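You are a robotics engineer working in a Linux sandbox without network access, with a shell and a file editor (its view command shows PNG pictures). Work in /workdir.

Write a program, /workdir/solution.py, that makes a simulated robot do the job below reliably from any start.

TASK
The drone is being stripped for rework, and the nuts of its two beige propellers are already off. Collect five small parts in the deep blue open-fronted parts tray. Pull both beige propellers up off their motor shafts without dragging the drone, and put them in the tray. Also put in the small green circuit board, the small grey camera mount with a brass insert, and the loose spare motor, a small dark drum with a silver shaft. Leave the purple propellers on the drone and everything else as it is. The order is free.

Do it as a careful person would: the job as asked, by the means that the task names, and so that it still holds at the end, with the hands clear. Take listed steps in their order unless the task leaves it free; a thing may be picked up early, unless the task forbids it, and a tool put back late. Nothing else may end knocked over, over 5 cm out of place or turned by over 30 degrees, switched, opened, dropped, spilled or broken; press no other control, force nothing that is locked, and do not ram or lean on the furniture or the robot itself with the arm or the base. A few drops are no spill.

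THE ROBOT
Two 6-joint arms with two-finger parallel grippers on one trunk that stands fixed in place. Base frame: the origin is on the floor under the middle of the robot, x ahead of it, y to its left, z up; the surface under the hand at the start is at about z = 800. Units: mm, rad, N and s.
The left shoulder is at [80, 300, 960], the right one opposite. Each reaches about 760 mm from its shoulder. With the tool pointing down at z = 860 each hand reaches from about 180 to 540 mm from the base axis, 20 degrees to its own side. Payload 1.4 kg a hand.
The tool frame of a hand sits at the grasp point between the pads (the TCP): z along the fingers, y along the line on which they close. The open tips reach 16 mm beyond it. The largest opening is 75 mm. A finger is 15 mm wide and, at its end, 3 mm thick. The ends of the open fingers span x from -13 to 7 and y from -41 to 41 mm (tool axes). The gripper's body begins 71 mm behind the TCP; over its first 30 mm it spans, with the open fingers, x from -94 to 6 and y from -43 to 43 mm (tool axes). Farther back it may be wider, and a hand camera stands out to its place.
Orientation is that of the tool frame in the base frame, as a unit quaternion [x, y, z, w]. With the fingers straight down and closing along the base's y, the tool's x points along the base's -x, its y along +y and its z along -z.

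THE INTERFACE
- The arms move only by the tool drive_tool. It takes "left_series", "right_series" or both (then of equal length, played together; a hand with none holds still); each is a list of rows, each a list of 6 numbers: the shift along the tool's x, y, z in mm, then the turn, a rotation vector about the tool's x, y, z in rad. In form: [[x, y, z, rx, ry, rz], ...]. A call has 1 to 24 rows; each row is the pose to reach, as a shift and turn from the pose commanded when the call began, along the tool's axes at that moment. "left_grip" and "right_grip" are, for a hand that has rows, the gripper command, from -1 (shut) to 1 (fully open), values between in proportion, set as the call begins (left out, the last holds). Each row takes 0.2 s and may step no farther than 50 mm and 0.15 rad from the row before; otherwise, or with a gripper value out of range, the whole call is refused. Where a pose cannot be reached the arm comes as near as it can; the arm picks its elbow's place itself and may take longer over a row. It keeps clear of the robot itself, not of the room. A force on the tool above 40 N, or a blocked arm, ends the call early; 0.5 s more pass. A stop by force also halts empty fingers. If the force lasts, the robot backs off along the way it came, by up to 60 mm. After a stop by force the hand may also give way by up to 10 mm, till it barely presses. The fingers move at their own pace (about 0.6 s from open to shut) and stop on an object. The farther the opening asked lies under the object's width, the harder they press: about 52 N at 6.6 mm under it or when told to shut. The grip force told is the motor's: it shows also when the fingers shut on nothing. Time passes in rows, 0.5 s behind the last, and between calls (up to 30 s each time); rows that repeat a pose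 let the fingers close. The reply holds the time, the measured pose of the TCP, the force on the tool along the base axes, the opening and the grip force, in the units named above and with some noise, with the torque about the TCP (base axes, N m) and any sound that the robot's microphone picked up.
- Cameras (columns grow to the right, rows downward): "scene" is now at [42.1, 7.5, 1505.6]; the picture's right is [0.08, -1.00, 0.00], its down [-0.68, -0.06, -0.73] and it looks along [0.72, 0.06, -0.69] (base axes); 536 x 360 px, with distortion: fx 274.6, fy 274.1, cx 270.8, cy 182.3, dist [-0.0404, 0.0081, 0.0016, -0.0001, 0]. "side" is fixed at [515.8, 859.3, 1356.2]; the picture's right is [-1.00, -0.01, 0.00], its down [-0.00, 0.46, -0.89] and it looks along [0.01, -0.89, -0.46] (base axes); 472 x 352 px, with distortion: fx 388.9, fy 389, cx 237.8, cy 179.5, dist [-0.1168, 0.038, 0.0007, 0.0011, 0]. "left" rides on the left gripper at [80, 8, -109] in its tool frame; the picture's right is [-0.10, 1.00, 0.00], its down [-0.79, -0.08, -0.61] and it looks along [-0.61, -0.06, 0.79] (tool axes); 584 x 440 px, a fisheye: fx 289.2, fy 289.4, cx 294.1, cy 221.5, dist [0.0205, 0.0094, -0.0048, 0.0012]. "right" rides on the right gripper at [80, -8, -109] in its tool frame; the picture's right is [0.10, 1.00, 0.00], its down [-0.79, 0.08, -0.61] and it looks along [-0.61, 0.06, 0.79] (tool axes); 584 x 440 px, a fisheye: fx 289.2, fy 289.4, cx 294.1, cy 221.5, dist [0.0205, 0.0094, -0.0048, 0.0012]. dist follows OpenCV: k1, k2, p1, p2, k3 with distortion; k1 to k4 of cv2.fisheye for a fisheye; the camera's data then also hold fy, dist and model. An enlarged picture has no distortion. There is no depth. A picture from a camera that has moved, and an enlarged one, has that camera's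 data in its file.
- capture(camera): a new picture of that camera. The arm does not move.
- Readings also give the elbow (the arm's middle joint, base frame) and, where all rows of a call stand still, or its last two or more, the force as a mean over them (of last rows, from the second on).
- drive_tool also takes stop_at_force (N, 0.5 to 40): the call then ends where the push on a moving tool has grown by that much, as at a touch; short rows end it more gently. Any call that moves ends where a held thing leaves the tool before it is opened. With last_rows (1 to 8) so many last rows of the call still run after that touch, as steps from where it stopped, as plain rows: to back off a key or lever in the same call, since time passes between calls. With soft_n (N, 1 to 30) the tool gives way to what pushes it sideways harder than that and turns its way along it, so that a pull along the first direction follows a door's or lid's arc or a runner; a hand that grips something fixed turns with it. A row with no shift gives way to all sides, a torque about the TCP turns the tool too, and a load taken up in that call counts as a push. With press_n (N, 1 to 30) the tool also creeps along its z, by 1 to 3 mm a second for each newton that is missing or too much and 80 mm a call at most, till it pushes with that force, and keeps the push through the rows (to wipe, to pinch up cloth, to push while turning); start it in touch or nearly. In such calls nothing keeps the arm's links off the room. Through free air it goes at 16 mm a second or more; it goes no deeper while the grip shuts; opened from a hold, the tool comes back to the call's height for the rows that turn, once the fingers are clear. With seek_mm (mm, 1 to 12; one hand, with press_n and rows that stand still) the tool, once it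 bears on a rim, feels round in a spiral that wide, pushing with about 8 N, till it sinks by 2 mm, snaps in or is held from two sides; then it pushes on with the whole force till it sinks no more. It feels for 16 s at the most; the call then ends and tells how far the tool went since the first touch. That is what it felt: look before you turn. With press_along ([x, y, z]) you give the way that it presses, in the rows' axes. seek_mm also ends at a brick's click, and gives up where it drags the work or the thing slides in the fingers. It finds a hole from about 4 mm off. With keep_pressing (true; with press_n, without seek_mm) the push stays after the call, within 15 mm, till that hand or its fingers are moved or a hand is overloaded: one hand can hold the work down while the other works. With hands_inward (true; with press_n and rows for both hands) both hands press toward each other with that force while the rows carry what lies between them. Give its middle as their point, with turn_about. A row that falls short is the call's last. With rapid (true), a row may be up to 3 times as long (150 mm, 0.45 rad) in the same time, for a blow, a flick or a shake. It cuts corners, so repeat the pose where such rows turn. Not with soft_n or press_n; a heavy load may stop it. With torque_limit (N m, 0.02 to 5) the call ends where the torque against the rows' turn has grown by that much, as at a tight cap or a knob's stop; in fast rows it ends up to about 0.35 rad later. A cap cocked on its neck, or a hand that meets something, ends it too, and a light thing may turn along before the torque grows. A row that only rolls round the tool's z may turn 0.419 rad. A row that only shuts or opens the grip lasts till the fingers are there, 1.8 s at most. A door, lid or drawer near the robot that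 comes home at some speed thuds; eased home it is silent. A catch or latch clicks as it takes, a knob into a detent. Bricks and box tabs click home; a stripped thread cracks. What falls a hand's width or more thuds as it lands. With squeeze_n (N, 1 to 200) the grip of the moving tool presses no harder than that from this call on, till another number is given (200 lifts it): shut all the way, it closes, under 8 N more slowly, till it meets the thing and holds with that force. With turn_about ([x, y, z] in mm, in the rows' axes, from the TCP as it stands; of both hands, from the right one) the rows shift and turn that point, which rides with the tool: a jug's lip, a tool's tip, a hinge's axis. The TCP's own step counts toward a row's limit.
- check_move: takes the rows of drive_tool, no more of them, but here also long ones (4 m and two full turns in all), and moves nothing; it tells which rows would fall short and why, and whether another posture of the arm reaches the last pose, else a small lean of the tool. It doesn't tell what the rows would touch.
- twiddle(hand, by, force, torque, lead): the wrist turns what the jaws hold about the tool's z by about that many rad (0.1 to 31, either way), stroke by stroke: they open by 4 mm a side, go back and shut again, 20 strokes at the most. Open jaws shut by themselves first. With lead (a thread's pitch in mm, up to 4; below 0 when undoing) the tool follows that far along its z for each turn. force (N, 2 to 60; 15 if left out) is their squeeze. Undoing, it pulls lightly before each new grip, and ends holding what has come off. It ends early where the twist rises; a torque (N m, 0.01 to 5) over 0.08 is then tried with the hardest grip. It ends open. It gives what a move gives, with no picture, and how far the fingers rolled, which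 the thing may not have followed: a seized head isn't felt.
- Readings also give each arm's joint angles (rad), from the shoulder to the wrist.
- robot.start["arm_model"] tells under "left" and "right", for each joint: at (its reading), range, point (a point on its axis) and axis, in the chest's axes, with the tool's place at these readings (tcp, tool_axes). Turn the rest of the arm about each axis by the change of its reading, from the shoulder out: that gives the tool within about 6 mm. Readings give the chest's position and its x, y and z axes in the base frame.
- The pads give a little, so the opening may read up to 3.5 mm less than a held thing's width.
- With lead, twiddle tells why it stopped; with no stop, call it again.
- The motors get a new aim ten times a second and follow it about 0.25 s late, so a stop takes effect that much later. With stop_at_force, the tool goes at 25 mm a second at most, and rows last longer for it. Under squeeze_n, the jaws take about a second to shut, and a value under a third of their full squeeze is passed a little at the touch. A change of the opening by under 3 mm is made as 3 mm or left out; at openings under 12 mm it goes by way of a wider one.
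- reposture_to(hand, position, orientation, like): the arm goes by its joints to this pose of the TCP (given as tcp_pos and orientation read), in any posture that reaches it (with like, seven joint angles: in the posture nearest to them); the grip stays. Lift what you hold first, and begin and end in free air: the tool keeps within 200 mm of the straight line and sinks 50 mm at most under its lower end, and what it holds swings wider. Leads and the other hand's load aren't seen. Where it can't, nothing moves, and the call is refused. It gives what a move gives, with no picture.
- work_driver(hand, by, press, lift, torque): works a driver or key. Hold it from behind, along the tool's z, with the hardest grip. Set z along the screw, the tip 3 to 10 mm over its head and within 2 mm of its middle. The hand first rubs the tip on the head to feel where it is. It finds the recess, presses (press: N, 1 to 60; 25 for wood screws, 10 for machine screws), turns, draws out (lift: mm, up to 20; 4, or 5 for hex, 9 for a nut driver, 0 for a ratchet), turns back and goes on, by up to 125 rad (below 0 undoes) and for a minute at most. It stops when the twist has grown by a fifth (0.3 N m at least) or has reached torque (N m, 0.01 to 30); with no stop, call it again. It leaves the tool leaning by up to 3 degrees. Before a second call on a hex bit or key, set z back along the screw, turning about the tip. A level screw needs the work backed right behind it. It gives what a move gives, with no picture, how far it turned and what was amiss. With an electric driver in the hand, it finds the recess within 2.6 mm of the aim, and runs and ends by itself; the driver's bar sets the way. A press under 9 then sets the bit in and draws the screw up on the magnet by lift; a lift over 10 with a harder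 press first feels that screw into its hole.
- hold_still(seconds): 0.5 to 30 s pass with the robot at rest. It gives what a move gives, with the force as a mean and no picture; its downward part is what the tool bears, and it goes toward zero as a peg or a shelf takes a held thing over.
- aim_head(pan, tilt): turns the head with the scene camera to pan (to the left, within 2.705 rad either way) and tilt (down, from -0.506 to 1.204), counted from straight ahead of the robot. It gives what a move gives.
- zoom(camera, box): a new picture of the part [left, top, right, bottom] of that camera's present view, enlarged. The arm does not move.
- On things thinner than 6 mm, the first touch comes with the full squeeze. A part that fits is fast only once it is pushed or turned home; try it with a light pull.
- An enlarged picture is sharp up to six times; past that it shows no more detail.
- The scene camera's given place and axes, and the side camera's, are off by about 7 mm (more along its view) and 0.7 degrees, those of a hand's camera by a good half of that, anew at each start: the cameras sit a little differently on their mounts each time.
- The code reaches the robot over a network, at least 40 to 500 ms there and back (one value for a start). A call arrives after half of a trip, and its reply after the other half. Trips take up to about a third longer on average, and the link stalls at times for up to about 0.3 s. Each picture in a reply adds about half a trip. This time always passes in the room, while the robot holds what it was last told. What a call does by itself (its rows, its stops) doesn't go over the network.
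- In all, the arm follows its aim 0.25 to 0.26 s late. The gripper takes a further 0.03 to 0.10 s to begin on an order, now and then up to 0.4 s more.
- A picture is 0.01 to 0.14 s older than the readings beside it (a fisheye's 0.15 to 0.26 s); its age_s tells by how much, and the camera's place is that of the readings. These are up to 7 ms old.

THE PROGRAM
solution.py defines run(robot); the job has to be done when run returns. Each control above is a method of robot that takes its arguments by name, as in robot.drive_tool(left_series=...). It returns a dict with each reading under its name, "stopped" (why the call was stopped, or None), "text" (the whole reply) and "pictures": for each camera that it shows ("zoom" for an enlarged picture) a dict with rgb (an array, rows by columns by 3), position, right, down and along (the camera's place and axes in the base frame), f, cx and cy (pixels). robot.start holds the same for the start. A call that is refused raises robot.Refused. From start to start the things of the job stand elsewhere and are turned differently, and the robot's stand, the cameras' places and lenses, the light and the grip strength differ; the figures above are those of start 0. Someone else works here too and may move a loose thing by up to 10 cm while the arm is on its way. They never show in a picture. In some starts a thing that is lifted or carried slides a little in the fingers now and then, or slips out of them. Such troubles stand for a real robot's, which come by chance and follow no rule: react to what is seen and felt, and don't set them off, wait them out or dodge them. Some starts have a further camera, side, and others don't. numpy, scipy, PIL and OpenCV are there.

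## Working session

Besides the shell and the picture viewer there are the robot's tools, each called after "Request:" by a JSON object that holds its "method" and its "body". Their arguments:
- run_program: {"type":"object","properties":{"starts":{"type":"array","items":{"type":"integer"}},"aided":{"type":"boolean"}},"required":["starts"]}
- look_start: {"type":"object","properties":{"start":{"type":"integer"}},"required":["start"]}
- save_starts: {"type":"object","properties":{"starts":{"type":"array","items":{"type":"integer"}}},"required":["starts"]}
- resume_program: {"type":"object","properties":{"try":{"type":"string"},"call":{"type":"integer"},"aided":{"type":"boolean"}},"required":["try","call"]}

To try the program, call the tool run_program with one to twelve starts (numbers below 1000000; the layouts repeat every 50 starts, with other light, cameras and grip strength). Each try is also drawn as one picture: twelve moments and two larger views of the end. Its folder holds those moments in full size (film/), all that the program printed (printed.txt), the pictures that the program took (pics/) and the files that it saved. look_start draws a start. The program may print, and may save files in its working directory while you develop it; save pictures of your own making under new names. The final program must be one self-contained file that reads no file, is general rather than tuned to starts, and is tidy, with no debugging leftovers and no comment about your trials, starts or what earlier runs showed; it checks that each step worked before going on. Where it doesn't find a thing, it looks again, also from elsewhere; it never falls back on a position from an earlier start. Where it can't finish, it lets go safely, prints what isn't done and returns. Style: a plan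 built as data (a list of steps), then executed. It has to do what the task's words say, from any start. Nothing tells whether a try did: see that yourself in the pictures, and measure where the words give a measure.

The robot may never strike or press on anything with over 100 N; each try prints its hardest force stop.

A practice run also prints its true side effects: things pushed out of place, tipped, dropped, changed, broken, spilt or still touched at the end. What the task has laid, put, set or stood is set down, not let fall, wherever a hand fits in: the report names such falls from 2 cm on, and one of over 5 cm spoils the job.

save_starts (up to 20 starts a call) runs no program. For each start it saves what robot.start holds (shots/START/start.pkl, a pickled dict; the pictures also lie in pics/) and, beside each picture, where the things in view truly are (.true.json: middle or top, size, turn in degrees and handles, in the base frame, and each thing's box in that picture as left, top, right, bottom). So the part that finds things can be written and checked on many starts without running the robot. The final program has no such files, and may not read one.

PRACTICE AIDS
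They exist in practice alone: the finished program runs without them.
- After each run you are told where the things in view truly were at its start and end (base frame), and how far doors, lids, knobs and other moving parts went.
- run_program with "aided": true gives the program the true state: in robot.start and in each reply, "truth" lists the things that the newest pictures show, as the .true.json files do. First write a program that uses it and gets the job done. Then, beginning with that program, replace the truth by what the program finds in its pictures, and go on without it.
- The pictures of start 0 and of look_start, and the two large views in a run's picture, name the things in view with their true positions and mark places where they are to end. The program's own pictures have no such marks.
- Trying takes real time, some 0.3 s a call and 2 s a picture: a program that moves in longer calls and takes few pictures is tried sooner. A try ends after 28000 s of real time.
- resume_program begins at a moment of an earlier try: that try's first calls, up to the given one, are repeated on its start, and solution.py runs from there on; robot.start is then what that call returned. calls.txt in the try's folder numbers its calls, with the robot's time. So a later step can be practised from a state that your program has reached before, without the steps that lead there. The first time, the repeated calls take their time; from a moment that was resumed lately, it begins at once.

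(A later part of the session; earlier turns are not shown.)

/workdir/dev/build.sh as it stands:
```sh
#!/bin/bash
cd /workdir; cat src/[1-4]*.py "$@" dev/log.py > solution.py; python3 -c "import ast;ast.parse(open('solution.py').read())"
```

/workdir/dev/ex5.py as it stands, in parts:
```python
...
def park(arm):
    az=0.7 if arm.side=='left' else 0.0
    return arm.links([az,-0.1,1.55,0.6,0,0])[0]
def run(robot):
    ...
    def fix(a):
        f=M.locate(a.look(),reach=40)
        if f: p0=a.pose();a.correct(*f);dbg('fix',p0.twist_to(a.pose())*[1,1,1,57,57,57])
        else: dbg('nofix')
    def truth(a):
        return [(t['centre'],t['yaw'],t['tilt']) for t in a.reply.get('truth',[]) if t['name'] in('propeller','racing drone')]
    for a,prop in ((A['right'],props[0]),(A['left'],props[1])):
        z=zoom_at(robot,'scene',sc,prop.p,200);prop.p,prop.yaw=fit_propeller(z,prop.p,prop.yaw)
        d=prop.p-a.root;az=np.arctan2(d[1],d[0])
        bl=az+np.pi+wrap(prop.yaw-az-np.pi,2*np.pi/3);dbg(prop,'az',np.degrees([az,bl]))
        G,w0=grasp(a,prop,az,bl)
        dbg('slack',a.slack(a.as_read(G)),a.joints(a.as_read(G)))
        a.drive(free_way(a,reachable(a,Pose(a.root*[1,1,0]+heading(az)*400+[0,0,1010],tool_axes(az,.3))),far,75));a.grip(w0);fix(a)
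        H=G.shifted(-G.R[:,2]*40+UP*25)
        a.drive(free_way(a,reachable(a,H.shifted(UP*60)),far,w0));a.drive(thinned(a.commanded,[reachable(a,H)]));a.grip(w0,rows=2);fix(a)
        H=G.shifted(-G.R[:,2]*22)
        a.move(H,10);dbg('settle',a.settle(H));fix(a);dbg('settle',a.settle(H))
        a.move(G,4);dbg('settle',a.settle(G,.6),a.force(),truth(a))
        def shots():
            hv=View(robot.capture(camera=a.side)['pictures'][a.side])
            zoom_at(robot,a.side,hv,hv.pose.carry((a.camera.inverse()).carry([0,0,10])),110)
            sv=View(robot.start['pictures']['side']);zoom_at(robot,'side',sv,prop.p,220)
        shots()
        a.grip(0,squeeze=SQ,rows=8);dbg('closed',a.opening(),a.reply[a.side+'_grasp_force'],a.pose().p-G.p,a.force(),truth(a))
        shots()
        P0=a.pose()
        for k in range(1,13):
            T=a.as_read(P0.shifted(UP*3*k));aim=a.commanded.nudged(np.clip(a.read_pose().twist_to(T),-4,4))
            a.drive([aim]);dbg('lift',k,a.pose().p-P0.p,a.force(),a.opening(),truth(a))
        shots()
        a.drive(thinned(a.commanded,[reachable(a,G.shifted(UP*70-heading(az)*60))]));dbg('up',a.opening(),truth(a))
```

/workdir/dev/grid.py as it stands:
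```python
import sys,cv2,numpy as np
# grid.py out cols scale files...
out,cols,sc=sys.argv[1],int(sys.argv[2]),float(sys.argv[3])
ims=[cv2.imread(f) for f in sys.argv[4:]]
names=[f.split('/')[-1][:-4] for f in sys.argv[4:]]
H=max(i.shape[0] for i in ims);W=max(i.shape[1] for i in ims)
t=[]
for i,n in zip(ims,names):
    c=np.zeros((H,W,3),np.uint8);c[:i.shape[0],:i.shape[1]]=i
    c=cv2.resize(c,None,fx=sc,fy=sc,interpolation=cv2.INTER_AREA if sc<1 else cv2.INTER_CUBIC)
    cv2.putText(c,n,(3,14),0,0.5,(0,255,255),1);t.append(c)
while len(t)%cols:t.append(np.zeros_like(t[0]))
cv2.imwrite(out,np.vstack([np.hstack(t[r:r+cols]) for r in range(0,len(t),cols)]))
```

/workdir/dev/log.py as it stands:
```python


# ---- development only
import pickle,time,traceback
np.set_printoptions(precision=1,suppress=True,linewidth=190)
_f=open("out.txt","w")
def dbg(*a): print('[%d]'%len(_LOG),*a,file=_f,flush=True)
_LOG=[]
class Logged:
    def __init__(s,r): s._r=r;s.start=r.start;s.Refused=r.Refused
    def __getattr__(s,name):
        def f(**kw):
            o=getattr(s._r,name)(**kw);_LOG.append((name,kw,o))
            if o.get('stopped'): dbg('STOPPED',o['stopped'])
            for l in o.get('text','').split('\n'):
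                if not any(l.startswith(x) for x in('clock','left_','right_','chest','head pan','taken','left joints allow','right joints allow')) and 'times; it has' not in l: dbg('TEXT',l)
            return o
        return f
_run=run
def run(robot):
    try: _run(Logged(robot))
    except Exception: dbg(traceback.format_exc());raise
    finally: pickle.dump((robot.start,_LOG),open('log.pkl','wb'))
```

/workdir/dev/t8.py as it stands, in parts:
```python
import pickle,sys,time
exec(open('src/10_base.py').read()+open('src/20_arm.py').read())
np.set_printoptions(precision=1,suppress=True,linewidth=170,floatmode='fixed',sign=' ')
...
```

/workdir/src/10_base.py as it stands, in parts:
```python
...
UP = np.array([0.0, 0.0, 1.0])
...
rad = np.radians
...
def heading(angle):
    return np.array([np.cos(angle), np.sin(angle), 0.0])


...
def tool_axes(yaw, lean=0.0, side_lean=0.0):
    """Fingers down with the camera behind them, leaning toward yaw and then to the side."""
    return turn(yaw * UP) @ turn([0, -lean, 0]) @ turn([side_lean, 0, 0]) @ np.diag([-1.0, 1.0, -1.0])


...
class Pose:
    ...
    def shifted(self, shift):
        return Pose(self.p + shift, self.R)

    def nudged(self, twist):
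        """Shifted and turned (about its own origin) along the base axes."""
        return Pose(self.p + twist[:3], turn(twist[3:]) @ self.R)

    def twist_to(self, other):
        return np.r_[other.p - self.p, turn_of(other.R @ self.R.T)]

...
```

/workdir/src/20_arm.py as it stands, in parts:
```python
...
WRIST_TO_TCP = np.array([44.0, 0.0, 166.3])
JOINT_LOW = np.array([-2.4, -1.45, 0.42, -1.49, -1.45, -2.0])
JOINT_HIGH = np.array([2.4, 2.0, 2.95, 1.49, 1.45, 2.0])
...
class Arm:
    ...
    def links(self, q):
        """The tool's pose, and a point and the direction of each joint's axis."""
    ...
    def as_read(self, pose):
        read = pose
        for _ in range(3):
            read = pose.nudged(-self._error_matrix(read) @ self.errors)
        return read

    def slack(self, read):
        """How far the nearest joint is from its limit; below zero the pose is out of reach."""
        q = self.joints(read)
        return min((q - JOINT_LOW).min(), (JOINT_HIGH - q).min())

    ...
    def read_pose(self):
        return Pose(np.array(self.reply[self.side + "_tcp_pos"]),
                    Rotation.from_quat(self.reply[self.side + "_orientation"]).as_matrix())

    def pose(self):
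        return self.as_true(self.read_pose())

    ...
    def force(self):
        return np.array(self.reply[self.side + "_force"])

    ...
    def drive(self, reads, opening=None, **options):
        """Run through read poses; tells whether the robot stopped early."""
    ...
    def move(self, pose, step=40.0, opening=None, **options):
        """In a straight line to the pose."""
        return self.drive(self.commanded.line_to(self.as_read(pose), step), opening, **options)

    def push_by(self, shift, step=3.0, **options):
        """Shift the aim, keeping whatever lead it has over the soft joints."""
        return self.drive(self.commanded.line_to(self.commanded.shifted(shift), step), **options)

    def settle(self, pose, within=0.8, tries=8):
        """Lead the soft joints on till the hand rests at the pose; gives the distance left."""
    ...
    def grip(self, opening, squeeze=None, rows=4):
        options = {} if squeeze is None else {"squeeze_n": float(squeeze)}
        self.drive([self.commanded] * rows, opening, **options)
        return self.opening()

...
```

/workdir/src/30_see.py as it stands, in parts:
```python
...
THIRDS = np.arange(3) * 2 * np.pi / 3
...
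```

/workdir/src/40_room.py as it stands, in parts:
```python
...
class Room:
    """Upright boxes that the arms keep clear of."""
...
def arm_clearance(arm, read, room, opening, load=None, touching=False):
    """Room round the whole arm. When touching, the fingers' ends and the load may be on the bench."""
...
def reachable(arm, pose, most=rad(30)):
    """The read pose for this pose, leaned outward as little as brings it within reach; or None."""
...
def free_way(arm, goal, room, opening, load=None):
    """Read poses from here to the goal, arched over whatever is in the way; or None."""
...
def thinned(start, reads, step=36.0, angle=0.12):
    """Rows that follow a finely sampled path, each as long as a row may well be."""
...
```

View /workdir/view/g.png

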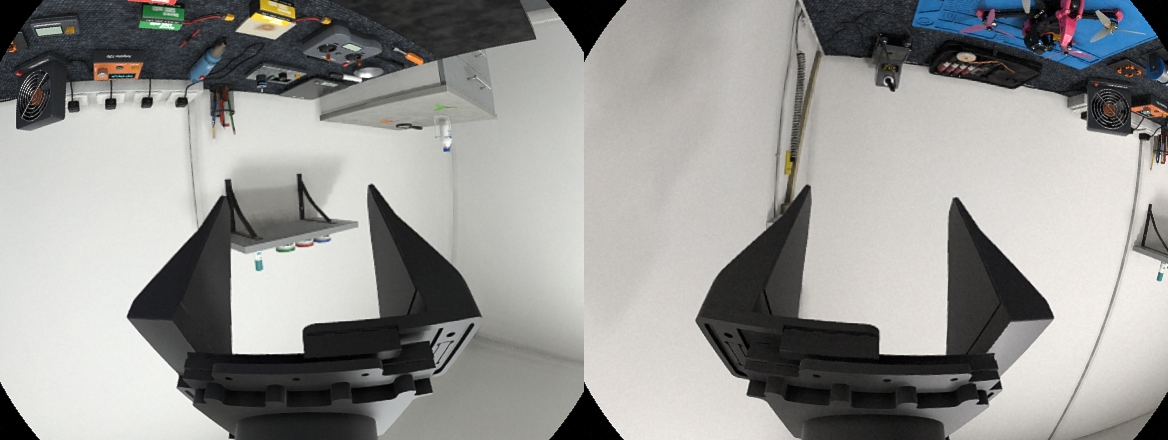

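```bash
cd /workdir; python3 - <<'E'
s=open('src/20_arm.py').read()
s=s.replace("[-2.4, -1.45, 0.42,","[-2.4, -1.45, 0.62,")
open('src/20_arm.py','w').write(s)
s=open('dev/ex5.py').read()
s=s.replace("""    az=0.7 if arm.side=='left' else 0.0
    return arm.links([az,-0.1,1.55,0.6,0,0])[0]""","""    az=0.7 if arm.side=='left' else 0.0
    return arm.links([az,-0.4,1.55,0.5,-0.5*(arm.side=='left')*-1+0.25*(arm.side!='left')*-1,0])[0]""")
s=s.replace("""        H=G.shifted(-G.R[:,2]*40+UP*25)
        a.drive(free_way(a,reachable(a,H.shifted(UP*60)),far,w0));a.drive(thinned(a.commanded,[reachable(a,H)]));a.grip(w0,rows=2);fix(a)
        H=G.shifted(-G.R[:,2]*22)
        a.move(H,10);dbg('settle',a.settle(H));fix(a);dbg('settle',a.settle(H))
        a.move(G,4);dbg('settle',a.settle(G,.6),a.force(),truth(a))
""","""        H=G.shifted(-G.R[:,2]*90+UP*30)
        a.drive(free_way(a,reachable(a,H.shifted(UP*60)),far,w0));a.drive(thinned(a.commanded,[reachable(a,H)]));a.grip(w0,rows=2);fix(a)
        H=G.shifted(BACK(G))
        a.move(H,10);dbg('settle',a.settle(H,1.5));fix(a);dbg('settle',a.settle(H,1.5))
        final(a,G,H);dbg('at',a.pose().p-G.p,a.force(),truth(a))
""")
s=s.replace("""        for k in range(1,13):
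            T=a.as_read(P0.shifted(UP*3*k));aim=a.commanded.nudged(np.clip(a.read_pose().twist_to(T),-4,4))
            a.drive([aim]);dbg""","""        for k in range(1,9):
            a.push_by(4*UP,2);dbg""")
s=s.replace("return [(t['centre'],t['yaw'],t['tilt']) for t in a.reply.get('truth',[]) if t['name'] in('propeller','racing drone')]","return [(*t['centre'],t['yaw'],t['tilt']) for t in a.reply.get('truth',[]) if t['name']=='racing drone' or t['name']=='propeller' and np.linalg.norm(np.array(t['centre'])-a.pose().p)<90]")
open('dev/ex5.py','w').write(s)
E
cat > dev/g_face.py <<'E'
SQ=20
def BACK(G): return -G.R[:,2]*35
def final(a,G,H):
    a.push_by(G.p-H.p,4);dbg('settle',a.settle(G,2))
def grasp(a,prop,az,bl):
    h=1 if a.side=='left' else -1;al=rad(24);best=None
    for b in prop.yaw+THIRDS:
        cd=-heading(b+h*np.pi/2)*np.cos(al)-UP*np.sin(al);n=np.cross(cd,heading(b))
        for psi in rad(np.arange(-30,61,10)):
            for s in(1,-1):
                z=np.cos(psi)*cd-np.sin(psi)*heading(b);y=s*n;R=np.array([np.cross(y,z),y,z]).T
                G=Pose(prop.p+heading(b)*30+UP*1.5-R@[-1,0,4],R);r=a.as_read(G)
                c=arm_clearance(a,r,Room([[0,0,0,1,1,0]]),24)
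                if a.slack(r)>.1 and c>20:
                    sc=min(c,30)-abs(psi)*10+20*min(a.slack(r),.4)
                    if best is None or sc>best[0]: best=(sc,G,np.degrees([b,psi]),s,c)
    dbg(best[2:])
    return best[1],24
E
cat > dev/g_hub.py <<'E'
SQ=20
def BACK(G): return UP*18
def final(a,G,H):
    for k in range(14):
        z=a.pose().p[2];m=a.read_pose().twist_to(a.as_read(G));m[2]=-2.5
        a.drive([a.commanded.nudged(m*[.6,.6,1,.6,.6,.6])]);dbg('  down',a.pose().p-G.p,a.force(),a.commanded.p[2]-a.read_pose().p[2])
        if a.pose().p[2]<G.p[2]+.5: break
def grasp(a,prop,az,bl):
    for lean in rad(np.arange(20,80,2)):
        R=tool_axes(bl-np.pi,lean)
        G=Pose(prop.p+heading(bl)*1-UP*3-R@[7,0,16],R)
        if a.slack(a.as_read(G))>.1: break
    dbg('lean',np.degrees(lean))
    return G,22
E
cat > dev/show.sh <<'E'
#!/bin/bash
cd /workdir; R=${1:-$(ls -d runs/* | tail -1)}; sed 's/\.0\b//g;s/np.float[0-9]*//g;s/array//g;s/  */ /g;s/\[ /[/g;s/\. / /g;s/\.\]/]/g' $R/out.txt | cut -c1-${W:-190}
E
chmod +x dev/show.sh; dev/build.sh dev/ex5.py dev/g_face.py
```

```text
(no output)
```

Request:
{"method": "run_program", "body": {"starts": [0], "aided": true}}

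```text
start 0: the program crashed; ended at 71 s after 51 calls; force stops 0; side effects: prop fl is still touched; picture: runs/009_start0/film.png
truly, at the start (base frame, mm): propeller middle [716.0, 68.0, 842.0], turned -90.0 degrees; parts bin middle [478.0, 302.0, 862.0], turned 167.0 degrees; propeller middle [696.0, -124.0, 842.0], turned -90.0 degrees; spare motor middle [594.0, 6.0, 802.0], turned -168.0 degrees; circuit board middle [473.0, -12.0, 801.0], turned -137.0 degrees; printed camera mount middle [415.0, -11.0, 807.0], turned 52.0 degrees; brass insert middle [415.0, -11.0, 817.0], slid to 0.0 (shut 0.0, open 5.0); front left motor middle [698.0, -111.0, 831.0], turned to 0.0 degrees (shut 0.0, open 360.0); circuit board middle [650.0, 390.0, 806.0], turned -82.0 degrees; spare motor's bell middle [594.0, 6.0, 811.0], turned to -0.0 degrees (shut 0.0, open 360.0); battery pack middle [660.0, 550.0, 824.0], turned -90.0 degrees; solder reel middle [745.0, 270.0, 843.0], turned to -0.0 degrees (shut 0.0, open 360.0); solder dispenser middle [736.0, 270.0, 829.0], turned -90.0 degrees
truly, at the end (base frame, mm): propeller middle [698.0, 59.0, 842.0], turned -97.0 degrees; parts bin middle [478.0, 302.0, 862.0], turned 167.0 degrees; propeller middle [642.0, -140.0, 908.0], turned -101.0 degrees; circuit board middle [473.0, -12.0, 801.0], turned -137.0 degrees; printed camera mount middle [415.0, -11.0, 807.0], turned 52.0 degrees; front left motor middle [659.0, -116.0, 832.0], turned to -3.5 degrees (shut 0.0, open 360.0); propeller nut middle [793.0, -136.0, 850.0], turned -97.0 degrees; propeller middle [787.0, -126.0, 843.0], turned -97.0 degrees; rear left motor middle [793.0, -136.0, 832.0], turned to 0.0 degrees (shut 0.0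, open 360.0); front battery strap middle [761.0, -40.0, 865.0], turned to 0.1 degrees (shut -12.0, open 35.0); racing drone middle [739.0, -36.0, 854.0], turned 110.0 degrees; rear battery strap middle [787.0, -37.0, 866.0], turned to -0.2 degrees (shut -12.0, open 35.0); spare motor's bell middle [594.0, 6.0, 811.0], turned to -0.0 degrees (shut 0.0, open 360.0); silicone work mat middle [801.0, -24.0, 808.0], turned -90.0 degrees; front right motor middle [685.0, 63.0, 831.0], turned to 0.0 degrees (shut 0.0, open 360.0); propeller middle [829.0, 49.0, 842.0], turned -97.0 degrees
truly, parts that move: brass insert slides from 0 (shut) to 5 (open) mm: 0 at the start, 0 to 0 on the way, 0 at the end; front left motor turns from 0 (shut) to 360 (open) degrees: 0 at the start, -12.9 to 0 on the way, -3.5 at the end; spare motor's bell turns from 0 (shut) to 360 (open) degrees: -0 at the start, -0 to -0 on the way, -0 at the end; solder reel turns from 0 (shut) to 360 (open) degrees: -0 at the start, -0 to -0 on the way, -0 at the end; front right motor turns from 0 (shut) to 360 (open) degrees: 0 at the start, 0 to 0 on the way, 0 at the end; front battery strap turns from -12 (shut) to 35 (open) degrees: -0 at the start, -0.1 to 0.1 on the way, 0.1 at the end; rear battery strap turns from -12 (shut) to 35 (open) degrees: 0 at the start, -0.2 to 0 on the way, -0.2 at the end; rear left motor turns from 0 (shut) to 360 (open) degrees: 0 at the start, 0 to 0 on the way, 0 at the end
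Traceback (most recent call last):
  File "solution.py", line 690, in run
    try: _run(Logged(robot))
         ~~~~^^^^^^^^^^^^^^^
  File "solution.py", line 629, in run
    z=zoom_at(robot,'scene',sc,prop.p,200);prop.p,prop.yaw=fit_propeller(z,prop.p,prop.yaw)
                                           ^^^^^^^^^^^^^^^
TypeError: cannot unpack non-iterable NoneType object
```

```bash
cd /workdir; R=$(ls -d runs/* | tail -1); dev/show.sh; python3 dev/grid.py view/g.png 6 0.55 $(ls $R/pics/*zoom.png | tail -14 | sed '1d;8d')
```

```text
[5] left [366.6 454.5 1290.1] True [82.1 6.1 -109.3]
[10] right [408.4 -260.8 1294.1] True [82.1 -10 -108.6]
[17] Thing(kind='propeller', p=([701.8, -112.7, 842 ]), yaw=(0.5773788097659182), score=(0.77547073)) az [16.3 153.1]
[17] (([273.1, 0 ]), 1, (25.82952387609396))
[17] slack 0.5642843164788993 [0.4 1.1 1.4 -0.4 0.3 -1.4]
[20] fix [-1.8 -0.8 4.4 -1.3 -1.9 -0.5]
[24] fix [-1.8 -1.5 -0.6 -0.8 0.3 -0.5]
[26] settle 0.39451327924900736
[27] fix [-0.6 0.5 0 -0.1 0 -0 ]
[27] settle 0.9571031578818199
[31] settle 4.939629903797278
[31] at [0.9 -2 4.4] [-17.8 -4.1 9.1] [(701, -127, 842, -96, 0), (772, -23, 853, 118, 0)]
[35] closed 1.7 21.5 [6.5 -1.3 -0.7] [-6.8 -2.4 4.1] [(703, -125, 842, -101, 0), (774, -21, 853, 118, 0)]
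[39] lift 1 [0.2 0.1 0.4] [-5.1 -0.9 3 ] 1.7 [(703, -125, 842, -100, 0), (774, -20, 853, 119, 0)]
[40] lift 2 [0.4 -0.1 0.8] [-3 -0.7 1 ] 1.7 [(703, -125, 842, -100, 0), (775, -20, 853, 119, 0)]
[41] lift 3 [0.3 -0 1 ] [-1.8 -0.7 0.3] 1.7 [(703, -125, 842, -100, 0), (775, -20, 853, 119, 0)]
[42] lift 4 [0.3 -0 1.3] [1.8 1.2 -1.7] 1.7 [(703, -125, 842, -100, 0), (775, -20, 853, 119, 0)]
[43] lift 5 [-0.1 0.1 1.5] [1 0.8 -1.6] 1.7 [(703, -125, 842, -100, 0), (774, -20, 853, 118, 0)]
[44] lift 6 [-0.9 0.5 1.7] [4.5 1.1 -2.3] 1.7 [(702, -124, 842, -100, 0), (774, -20, 853, 118, 0)]
[45] lift 7 [-1.7 0.8 1.7] [5.2 0.8 -3.4] 1.7 [(701, -124, 842, -99, 0), (773, -20, 853, 118, 0)]
[46] lift 8 [-2.5 1.2 1.8] [4.3 0.9 -3.3] 1.7 [(700, -123, 842, -99, 0), (773, -20, 853, 118, 0)]
[50] TEXT heard: pop
[50] up 1.7 [(642, -140, 908, -101, 4), (739, -36, 854, 110, 0)]
[51] Traceback (most recent call last):
 File "solution.py", line 690, in run
 try: _run(Logged(robot))
 ~~~~^^^^^^^^^^^^^^^
 File "solution.py", line 629, in run
 z=zoom_at(robot,'scene',sc,prop.p,200);prop.p,prop.yaw=fit_propeller(z,prop.p,prop.yaw)
 ^^^^^^^^^^^^^^^
TypeError: cannot unpack non-iterable NoneType object
```

View /workdir/view/g.png

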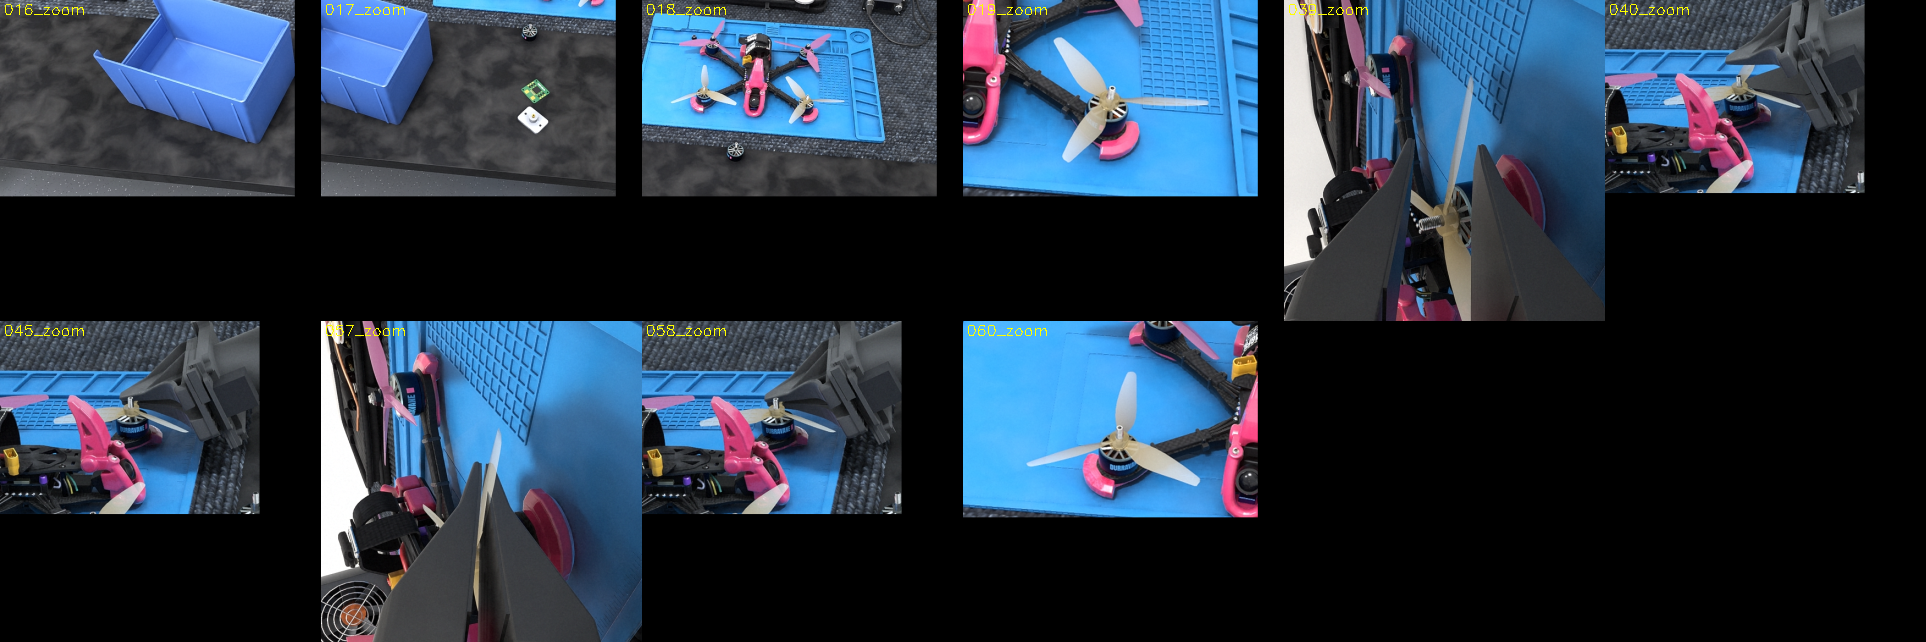

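```bash
cd /workdir; ls -la . src dev runs | head -100; wc -l src/*.py dev/*.py
```

```text
.:
total 68
drwxr-xr-x  9 agent agent  4096 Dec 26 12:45 .
drwxr-xr-x 22 root  root   4096 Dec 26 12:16 ..
drwxr-xr-x  2 agent agent  4096 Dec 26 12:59 dev
drwxr-xr-x  2 agent agent  4096 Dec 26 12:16 pics
drwxr-xr-x 11 agent agent  4096 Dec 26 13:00 runs
drwxr-xr-x 31 agent agent  4096 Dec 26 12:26 shots
-rw-r--r--  1 agent agent 32383 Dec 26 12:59 solution.py
drwxr-xr-x  2 agent agent  4096 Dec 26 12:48 src
drwxr-xr-x  3 agent agent  4096 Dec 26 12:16 start0
drwxr-xr-x  2 agent agent  4096 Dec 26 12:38 view

dev:
total 128
drwxr-xr-x 2 agent agent 4096 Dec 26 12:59 .
drwxr-xr-x 9 agent agent 4096 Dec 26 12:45 ..
-rwxr-xr-x 1 agent agent  136 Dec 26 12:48 build.sh
-rw-r--r-- 1 agent agent 1995 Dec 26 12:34 cam.py
-rw-r--r-- 1 agent agent 1465 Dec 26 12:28 ex1.py
-rw-r--r-- 1 agent agent 1614 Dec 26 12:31 ex2.py
-rw-r--r-- 1 agent agent 1551 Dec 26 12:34 ex3.py
-rw-r--r-- 1 agent agent  945 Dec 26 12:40 ex4.py
-rw-r--r-- 1 agent agent 3232 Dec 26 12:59 ex5.py
-rw-r--r-- 1 agent agent 1129 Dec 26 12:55 ex6.py
-rw-r--r-- 1 agent agent 2493 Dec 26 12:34 explore_head.py
-rw-r--r-- 1 agent agent  367 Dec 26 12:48 g_edge.py
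-rw-r--r-- 1 agent agent  853 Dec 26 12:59 g_face.py
-rw-r--r-- 1 agent agent  572 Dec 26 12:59 g_hub.py
-rw-r--r-- 1 agent agent  657 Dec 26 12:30 grid.py
-rw-r--r-- 1 agent agent 1571 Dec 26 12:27 kin.py
-rw-r--r-- 1 agent agent  917 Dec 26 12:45 log.py
-rw-r--r-- 1 agent agent  318 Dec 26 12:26 mont.py
-rw-r--r-- 1 agent agent 2557 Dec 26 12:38 reg.py
-rwxr-xr-x 1 agent agent  180 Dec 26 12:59 show.sh
-rw-r--r-- 1 agent agent  877 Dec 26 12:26 summ.py
-rw-r--r-- 1 agent agent  762 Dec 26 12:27 t1.py
-rw-r--r-- 1 agent agent  749 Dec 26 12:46 t10.py
-rw-r--r-- 1 agent agent  215 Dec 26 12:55 t11.py
-rw-r--r-- 1 agent agent  753 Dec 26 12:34 t2.py
-rw-r--r-- 1 agent agent 1116 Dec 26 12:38 t3.py
-rw-r--r-- 1 agent agent  650 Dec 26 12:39 t4.py
-rw-r--r-- 1 agent agent 1581 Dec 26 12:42 t5.py
-rw-r--r-- 1 agent agent  782 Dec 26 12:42 t6.py
-rw-r--r-- 1 agent agent 1570 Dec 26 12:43 t7.py
-rw-r--r-- 1 agent agent 1044 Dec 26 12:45 t8.py
-rw-r--r-- 1 agent agent  802 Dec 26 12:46 t9.py

runs:
total 44
drwxr-xr-x 11 agent agent 4096 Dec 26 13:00 .
drwxr-xr-x  9 agent agent 4096 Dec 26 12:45 ..
drwxr-xr-x  4 agent agent 4096 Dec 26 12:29 003_start0
drwxr-xr-x  4 agent agent 4096 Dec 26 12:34 004_start0
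drwxr-xr-x  4 agent agent 4096 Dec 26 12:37 005_start15
drwxr-xr-x  4 agent agent 4096 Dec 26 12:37 005_start20
drwxr-xr-x  4 agent agent 4096 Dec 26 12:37 005_start3
drwxr-xr-x  4 agent agent 4096 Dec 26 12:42 006_start0
drwxr-xr-x  4 agent agent 4096 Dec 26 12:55 007_start0
drwxr-xr-x  4 agent agent 4096 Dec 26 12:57 008_start0
drwxr-xr-x  4 agent agent 4096 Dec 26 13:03 009_start0

src:
total 44
drwxr-xr-x 2 agent agent  4096 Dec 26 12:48 .
drwxr-xr-x 9 agent agent  4096 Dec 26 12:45 ..
-rw-r--r-- 1 agent agent 10253 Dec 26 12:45 10_base.py
-rw-r--r-- 1 agent agent  8984 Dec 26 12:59 20_arm.py
-rw-r--r-- 1 agent agent  3513 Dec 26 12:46 30_see.py
-rw-r--r-- 1 agent agent  4631 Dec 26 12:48 40_room.py
  249 src/10_base.py
  182 src/20_arm.py
   79 src/30_see.py
   93 src/40_room.py
   39 dev/cam.py
   30 dev/ex1.py
   26 dev/ex2.py
   25 dev/ex3.py
   18 dev/ex4.py
   48 dev/ex5.py
   20 dev/ex6.py
   49 dev/explore_head.py
    9 dev/g_edge.py
   18 dev/g_face.py
   14 dev/g_hub.py
   13 dev/grid.py
   35 dev/kin.py
   23 dev/log.py
    8 dev/mont.py
   47 dev/reg.py
   16 dev/summ.py
   19 dev/t1.py
   10 dev/t10.py
    4 dev/t11.py
   15 dev/t2.py
   22 dev/t3.py
   13 dev/t4.py
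   26 dev/t5.py
   11 dev/t6.py
   23 dev/t7.py
   17 dev/t8.py
   13 dev/t9.py
 1214 total
```

```bash
cd /workdir; cat src/10_base.py
```

```text
"""Collect two beige propellers, a circuit board, a camera mount and a spare motor in the blue tray.

All places are kept in the frame of the head camera's map of the bench. A hand camera's picture is
matched against that map to tell where the hand truly is, since the motors' readings are off.
Units are mm, rad and N.
"""
import copy
import itertools
from dataclasses import dataclass

import cv2
import numpy as np
from scipy.optimize import least_squares, minimize
from scipy.spatial.transform import Rotation

BENCH = 800.0
UP = np.array([0.0, 0.0, 1.0])
FULL_OPENING = 75.0
rad = np.radians


class Trouble(Exception):
    """A step did not work; the plan may look again and retry it."""


# ---------------------------------------------------------------- geometry

def unit(v):
    return np.asarray(v, float) / np.linalg.norm(v)


def heading(angle):
    return np.array([np.cos(angle), np.sin(angle), 0.0])


def wrap(angle, period=2 * np.pi):
    return (angle + period / 2) % period - period / 2


def turn(vector):
    return cv2.Rodrigues(np.asarray(vector, float))[0]


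def turn_of(matrix):
    return Rotation.from_matrix(matrix).as_rotvec()


def tool_axes(yaw, lean=0.0, side_lean=0.0):
    """Fingers down with the camera behind them, leaning toward yaw and then to the side."""
    return turn(yaw * UP) @ turn([0, -lean, 0]) @ turn([side_lean, 0, 0]) @ np.diag([-1.0, 1.0, -1.0])


@dataclass
class Pose:
    p: np.ndarray
    R: np.ndarray

    def __matmul__(self, other):
        return Pose(self.p + self.R @ other.p, self.R @ other.R)

    def inverse(self):
        return Pose(-self.R.T @ self.p, self.R.T)

    def carry(self, points):
        return np.asarray(points, float) @ self.R.T + self.p

    def local(self, points):
        return (np.asarray(points, float) - self.p) @ self.R

    def shifted(self, shift):
        return Pose(self.p + shift, self.R)

    def nudged(self, twist):
        """Shifted and turned (about its own origin) along the base axes."""
        return Pose(self.p + twist[:3], turn(twist[3:]) @ self.R)

    def twist_to(self, other):
        return np.r_[other.p - self.p, turn_of(other.R @ self.R.T)]

    def line_to(self, other, step=40.0, angle=0.12):
        twist = self.twist_to(other)
        count = int(max(1, np.ceil(np.linalg.norm(twist[:3]) / step), np.ceil(np.linalg.norm(twist[3:]) / angle)))
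        return [self.nudged(twist * (i + 1) / count) for i in range(count)]


# ---------------------------------------------------------------- pictures

class View:
    """A picture with its lens and its camera's pose."""

    def __init__(self, picture):
        self.rgb = np.asarray(picture["rgb"])
        self.height, self.width = self.rgb.shape[:2]
        u, _, vt = np.linalg.svd(np.array([picture["right"], picture["down"], picture["along"]], float).T)
        self.pose = Pose(np.array(picture["position"], float), u @ vt)
        self.focal = np.array([picture["f"], picture.get("fy", picture["f"])])
        self.middle = np.array([picture["cx"], picture["cy"]])
        self.dist = np.array(picture.get("dist", np.zeros(5)), float)
        self.fisheye = picture.get("model") == "fisheye"
        self.usable = np.ones((self.height, self.width), bool)
        if self.fisheye:
            rows, columns = np.mgrid[:self.height, :self.width]
            self.usable = np.hypot(columns - self.middle[0], rows - self.middle[1]) < 1.08 * self.focal[0]

    def placed(self, pose):
        view = copy.copy(self)
        view.pose = pose
        return view

    def _fisheye_gain(self, angle):
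        k, a2 = self.dist, np.minimum(angle * angle, 2.5)
        return 1 + a2 * (k[0] + a2 * (k[1] + a2 * (k[2] + a2 * k[3])))

    def _project(self, local):
        x, y, z, k = local[..., 0], local[..., 1], local[..., 2], self.dist
        if self.fisheye:
            r = np.maximum(np.hypot(x, y), 1e-9)
            angle = np.arctan2(r, z)
            gain = angle * self._fisheye_gain(angle) / r
            a, b = x * gain, y * gain
        else:
            z = np.maximum(z, 1e-3)
            x, y = x / z, y / z
            r2 = np.minimum(x * x + y * y, 4.0)
            gain = 1 + r2 * (k[0] + r2 * (k[1] + r2 * k[4]))
            a = x * gain + 2 * k[2] * x * y + k[3] * (r2 + 2 * x * x)
            b = y * gain + k[2] * (r2 + 2 * y * y) + 2 * k[3] * x * y
        return np.stack([a, b], -1) * self.focal + self.middle

    def pixels(self, points):
        return self._project(self.pose.local(points))

    def local_rays(self, pixels):
        m = (np.asarray(pixels, float) - self.middle) / self.focal
        if self.fisheye:
            angle = r = np.maximum(np.linalg.norm(m, axis=-1, keepdims=True), 1e-9)
            for _ in range(6):
                angle = r / self._fisheye_gain(angle)
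            return np.concatenate([m / r * np.sin(angle), np.cos(angle)], -1)
        rays = np.concatenate([m, np.ones_like(m[..., :1])], -1)
        for _ in range(6):
            rays[..., :2] += (pixels - self._project(rays)) / self.focal
        return rays / np.linalg.norm(rays, axis=-1, keepdims=True)

    def on_level(self, pixels, z):
        rays = self.local_rays(pixels) @ self.pose.R.T
        return self.pose.p + rays * ((z - self.pose.p[2]) / rays[..., 2:])

    def sample(self, image, points):
        """The image's values where a 2D array of points shows, and which of them are in sight."""
        uv = np.clip(self.pixels(points), -10, 5000).astype(np.float32)
        seen = cv2.remap(self.usable.astype(np.float32), uv[..., 0], uv[..., 1], cv2.INTER_LINEAR) > 0.99
        return cv2.remap(image.astype(np.float32), uv[..., 0], uv[..., 1], cv2.INTER_LINEAR), seen


def level_grid(x_range, y_range, z, cell):
    x, y = np.meshgrid(np.arange(*x_range, cell), np.arange(*y_range, cell), indexing="ij")
    return np.stack([x, y, np.full_like(x, z)], -1).astype(float)


def blur(image, sigma):
    return cv2.GaussianBlur(image.astype(np.float32), (0, 0), sigma)


class BenchMap:
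    """The bench top's mottling seen from straight above; tells where a hand camera really is."""

    CELL, PATCH = 1.5, 14

    def __init__(self):
        self.grid = level_grid((160, 900), (-480, 660), BENCH, self.CELL)
        self.texture = np.zeros(self.grid.shape[:2], np.float32)
        self.known = np.zeros(self.grid.shape[:2], bool)

    def _flatten(self, view, window=np.s_[:, :]):
        grid = self.grid[window]
        grey, seen = view.sample(blur(np.log(view.rgb.mean(-1) + 12), 0.7), grid)
        blue, _ = view.sample(tray_colour(view.rgb), grid)
        seen &= blue < 0.1
        fine, coarse = (blur(grey * seen, s) / (blur(seen, s) + 1e-6) for s in (1.0, 6.0))
        return (np.tanh((fine - coarse) / 0.08) * seen).astype(np.float32), seen

    def add(self, view):
        texture, seen = self._flatten(view)
        seen = cv2.erode(seen.astype(np.uint8), np.ones((5, 5))) > 0
        self.texture[seen] = texture[seen]
        self.known |= seen

    def _matches(self, view, reach):
        """Bench points as the view places them, and where the map has the same patches."""
        h, height = self.PATCH, view.pose.p[2] - BENCH
        near = np.linalg.norm(self.grid[..., :2] - view.pose.p[:2], axis=-1) < 3.2 * height + 60
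        if height < 15 or not near.any():
            return np.zeros((0, 3)), np.zeros((0, 3))
        rows, columns = np.flatnonzero(near.any(1)), np.flatnonzero(near.any(0))
        window = np.s_[rows[0]:rows[-1] + 1, columns[0]:columns[-1] + 1]
        texture, seen = self._flatten(view, window)
        grid, padded = self.grid[window], np.pad(self.texture[window], reach)
        whole = cv2.erode((seen & (self.known & near)[window]).astype(np.uint8), np.ones((2 * h + 1, 2 * h + 1)),
                          borderValue=0)
        stride = int(np.clip(np.sqrt(whole.sum() / 500), 5, 16))
        here, there = [], []
        for i, j in np.argwhere(whole[::stride, ::stride]) * stride:
            score = cv2.matchTemplate(padded[i - h:i + h + 2 * reach + 1, j - h:j + h + 2 * reach + 1],
                                      texture[i - h:i + h + 1, j - h:j + h + 1], cv2.TM_CCOEFF_NORMED)
            _, best, _, (b, a) = cv2.minMaxLoc(score)
            if best > 0.55 and 0 < a < 2 * reach and 0 < b < 2 * reach:
                shift = [a + peak_offset(score[a - 1:a + 2, b]) - reach, b + peak_offset(score[a, b - 1:b + 2]) - reach, 0]
                here.append(grid[i, j])
                there.append(grid[i, j] + self.CELL * np.array(shift))
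        return np.array(here), np.array(there)

    def locate(self, view, reach=28):
        """The camera's true pose and the information matrix of that fit, or None."""
        guess, twist = view.pose, np.zeros(6)
        for reach, tolerance in ((reach, 4.0), (6, 2.0), (3, 1.2)):
            here, there = self._matches(view, reach)
            if len(here) < 25:
                return None
            _, agree = cv2.findHomography(here[:, :2], there[:, :2], cv2.RANSAC, tolerance)
            agree = agree.ravel() > 0
            if agree.sum() < 20:
                return None
            rays, there = view.local_rays(view.pixels(here[agree])), there[agree]

            def misfit(twist):
                pose = guess.nudged(twist)
                d = rays @ pose.R.T
                return np.r_[(pose.p + d * ((BENCH - pose.p[2]) / d[:, 2:]) - there)[:, :2].ravel(),
                             twist[:3] / 15, twist[3:] / 0.1]

            fit = least_squares(misfit, twist, loss="soft_l1", f_scale=0.7, x_scale=[1, 1, 1, 0.01, 0.01, 0.01])
            twist = fit.x
            view = view.placed(guess.nudged(twist))
        if agree.sum() < 0.25 * len(agree) or np.linalg.norm(twist[:3]) > 45 or np.linalg.norm(twist[3:]) > 0.2:
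            return None
        return view.pose, fit.jac.T @ fit.jac / 4.0


def peak_offset(three):
    return 0.5 * (three[0] - three[2]) / min(three[0] - 2 * three[1] + three[2], -1e-6)


def tray_colour(rgb):
    """1 where a pixel has the tray's deep blue, as opposed to the work mat's sky blue."""
    r, g, b = np.moveaxis(blur(rgb, 0.7), -1, 0)
    return ((b - r > 0.27 * b) & (b - r > 12) & (g - r < 0.44 * (b - r)) & (g - r > 0.02 * (b - r))).astype(np.float32)
```

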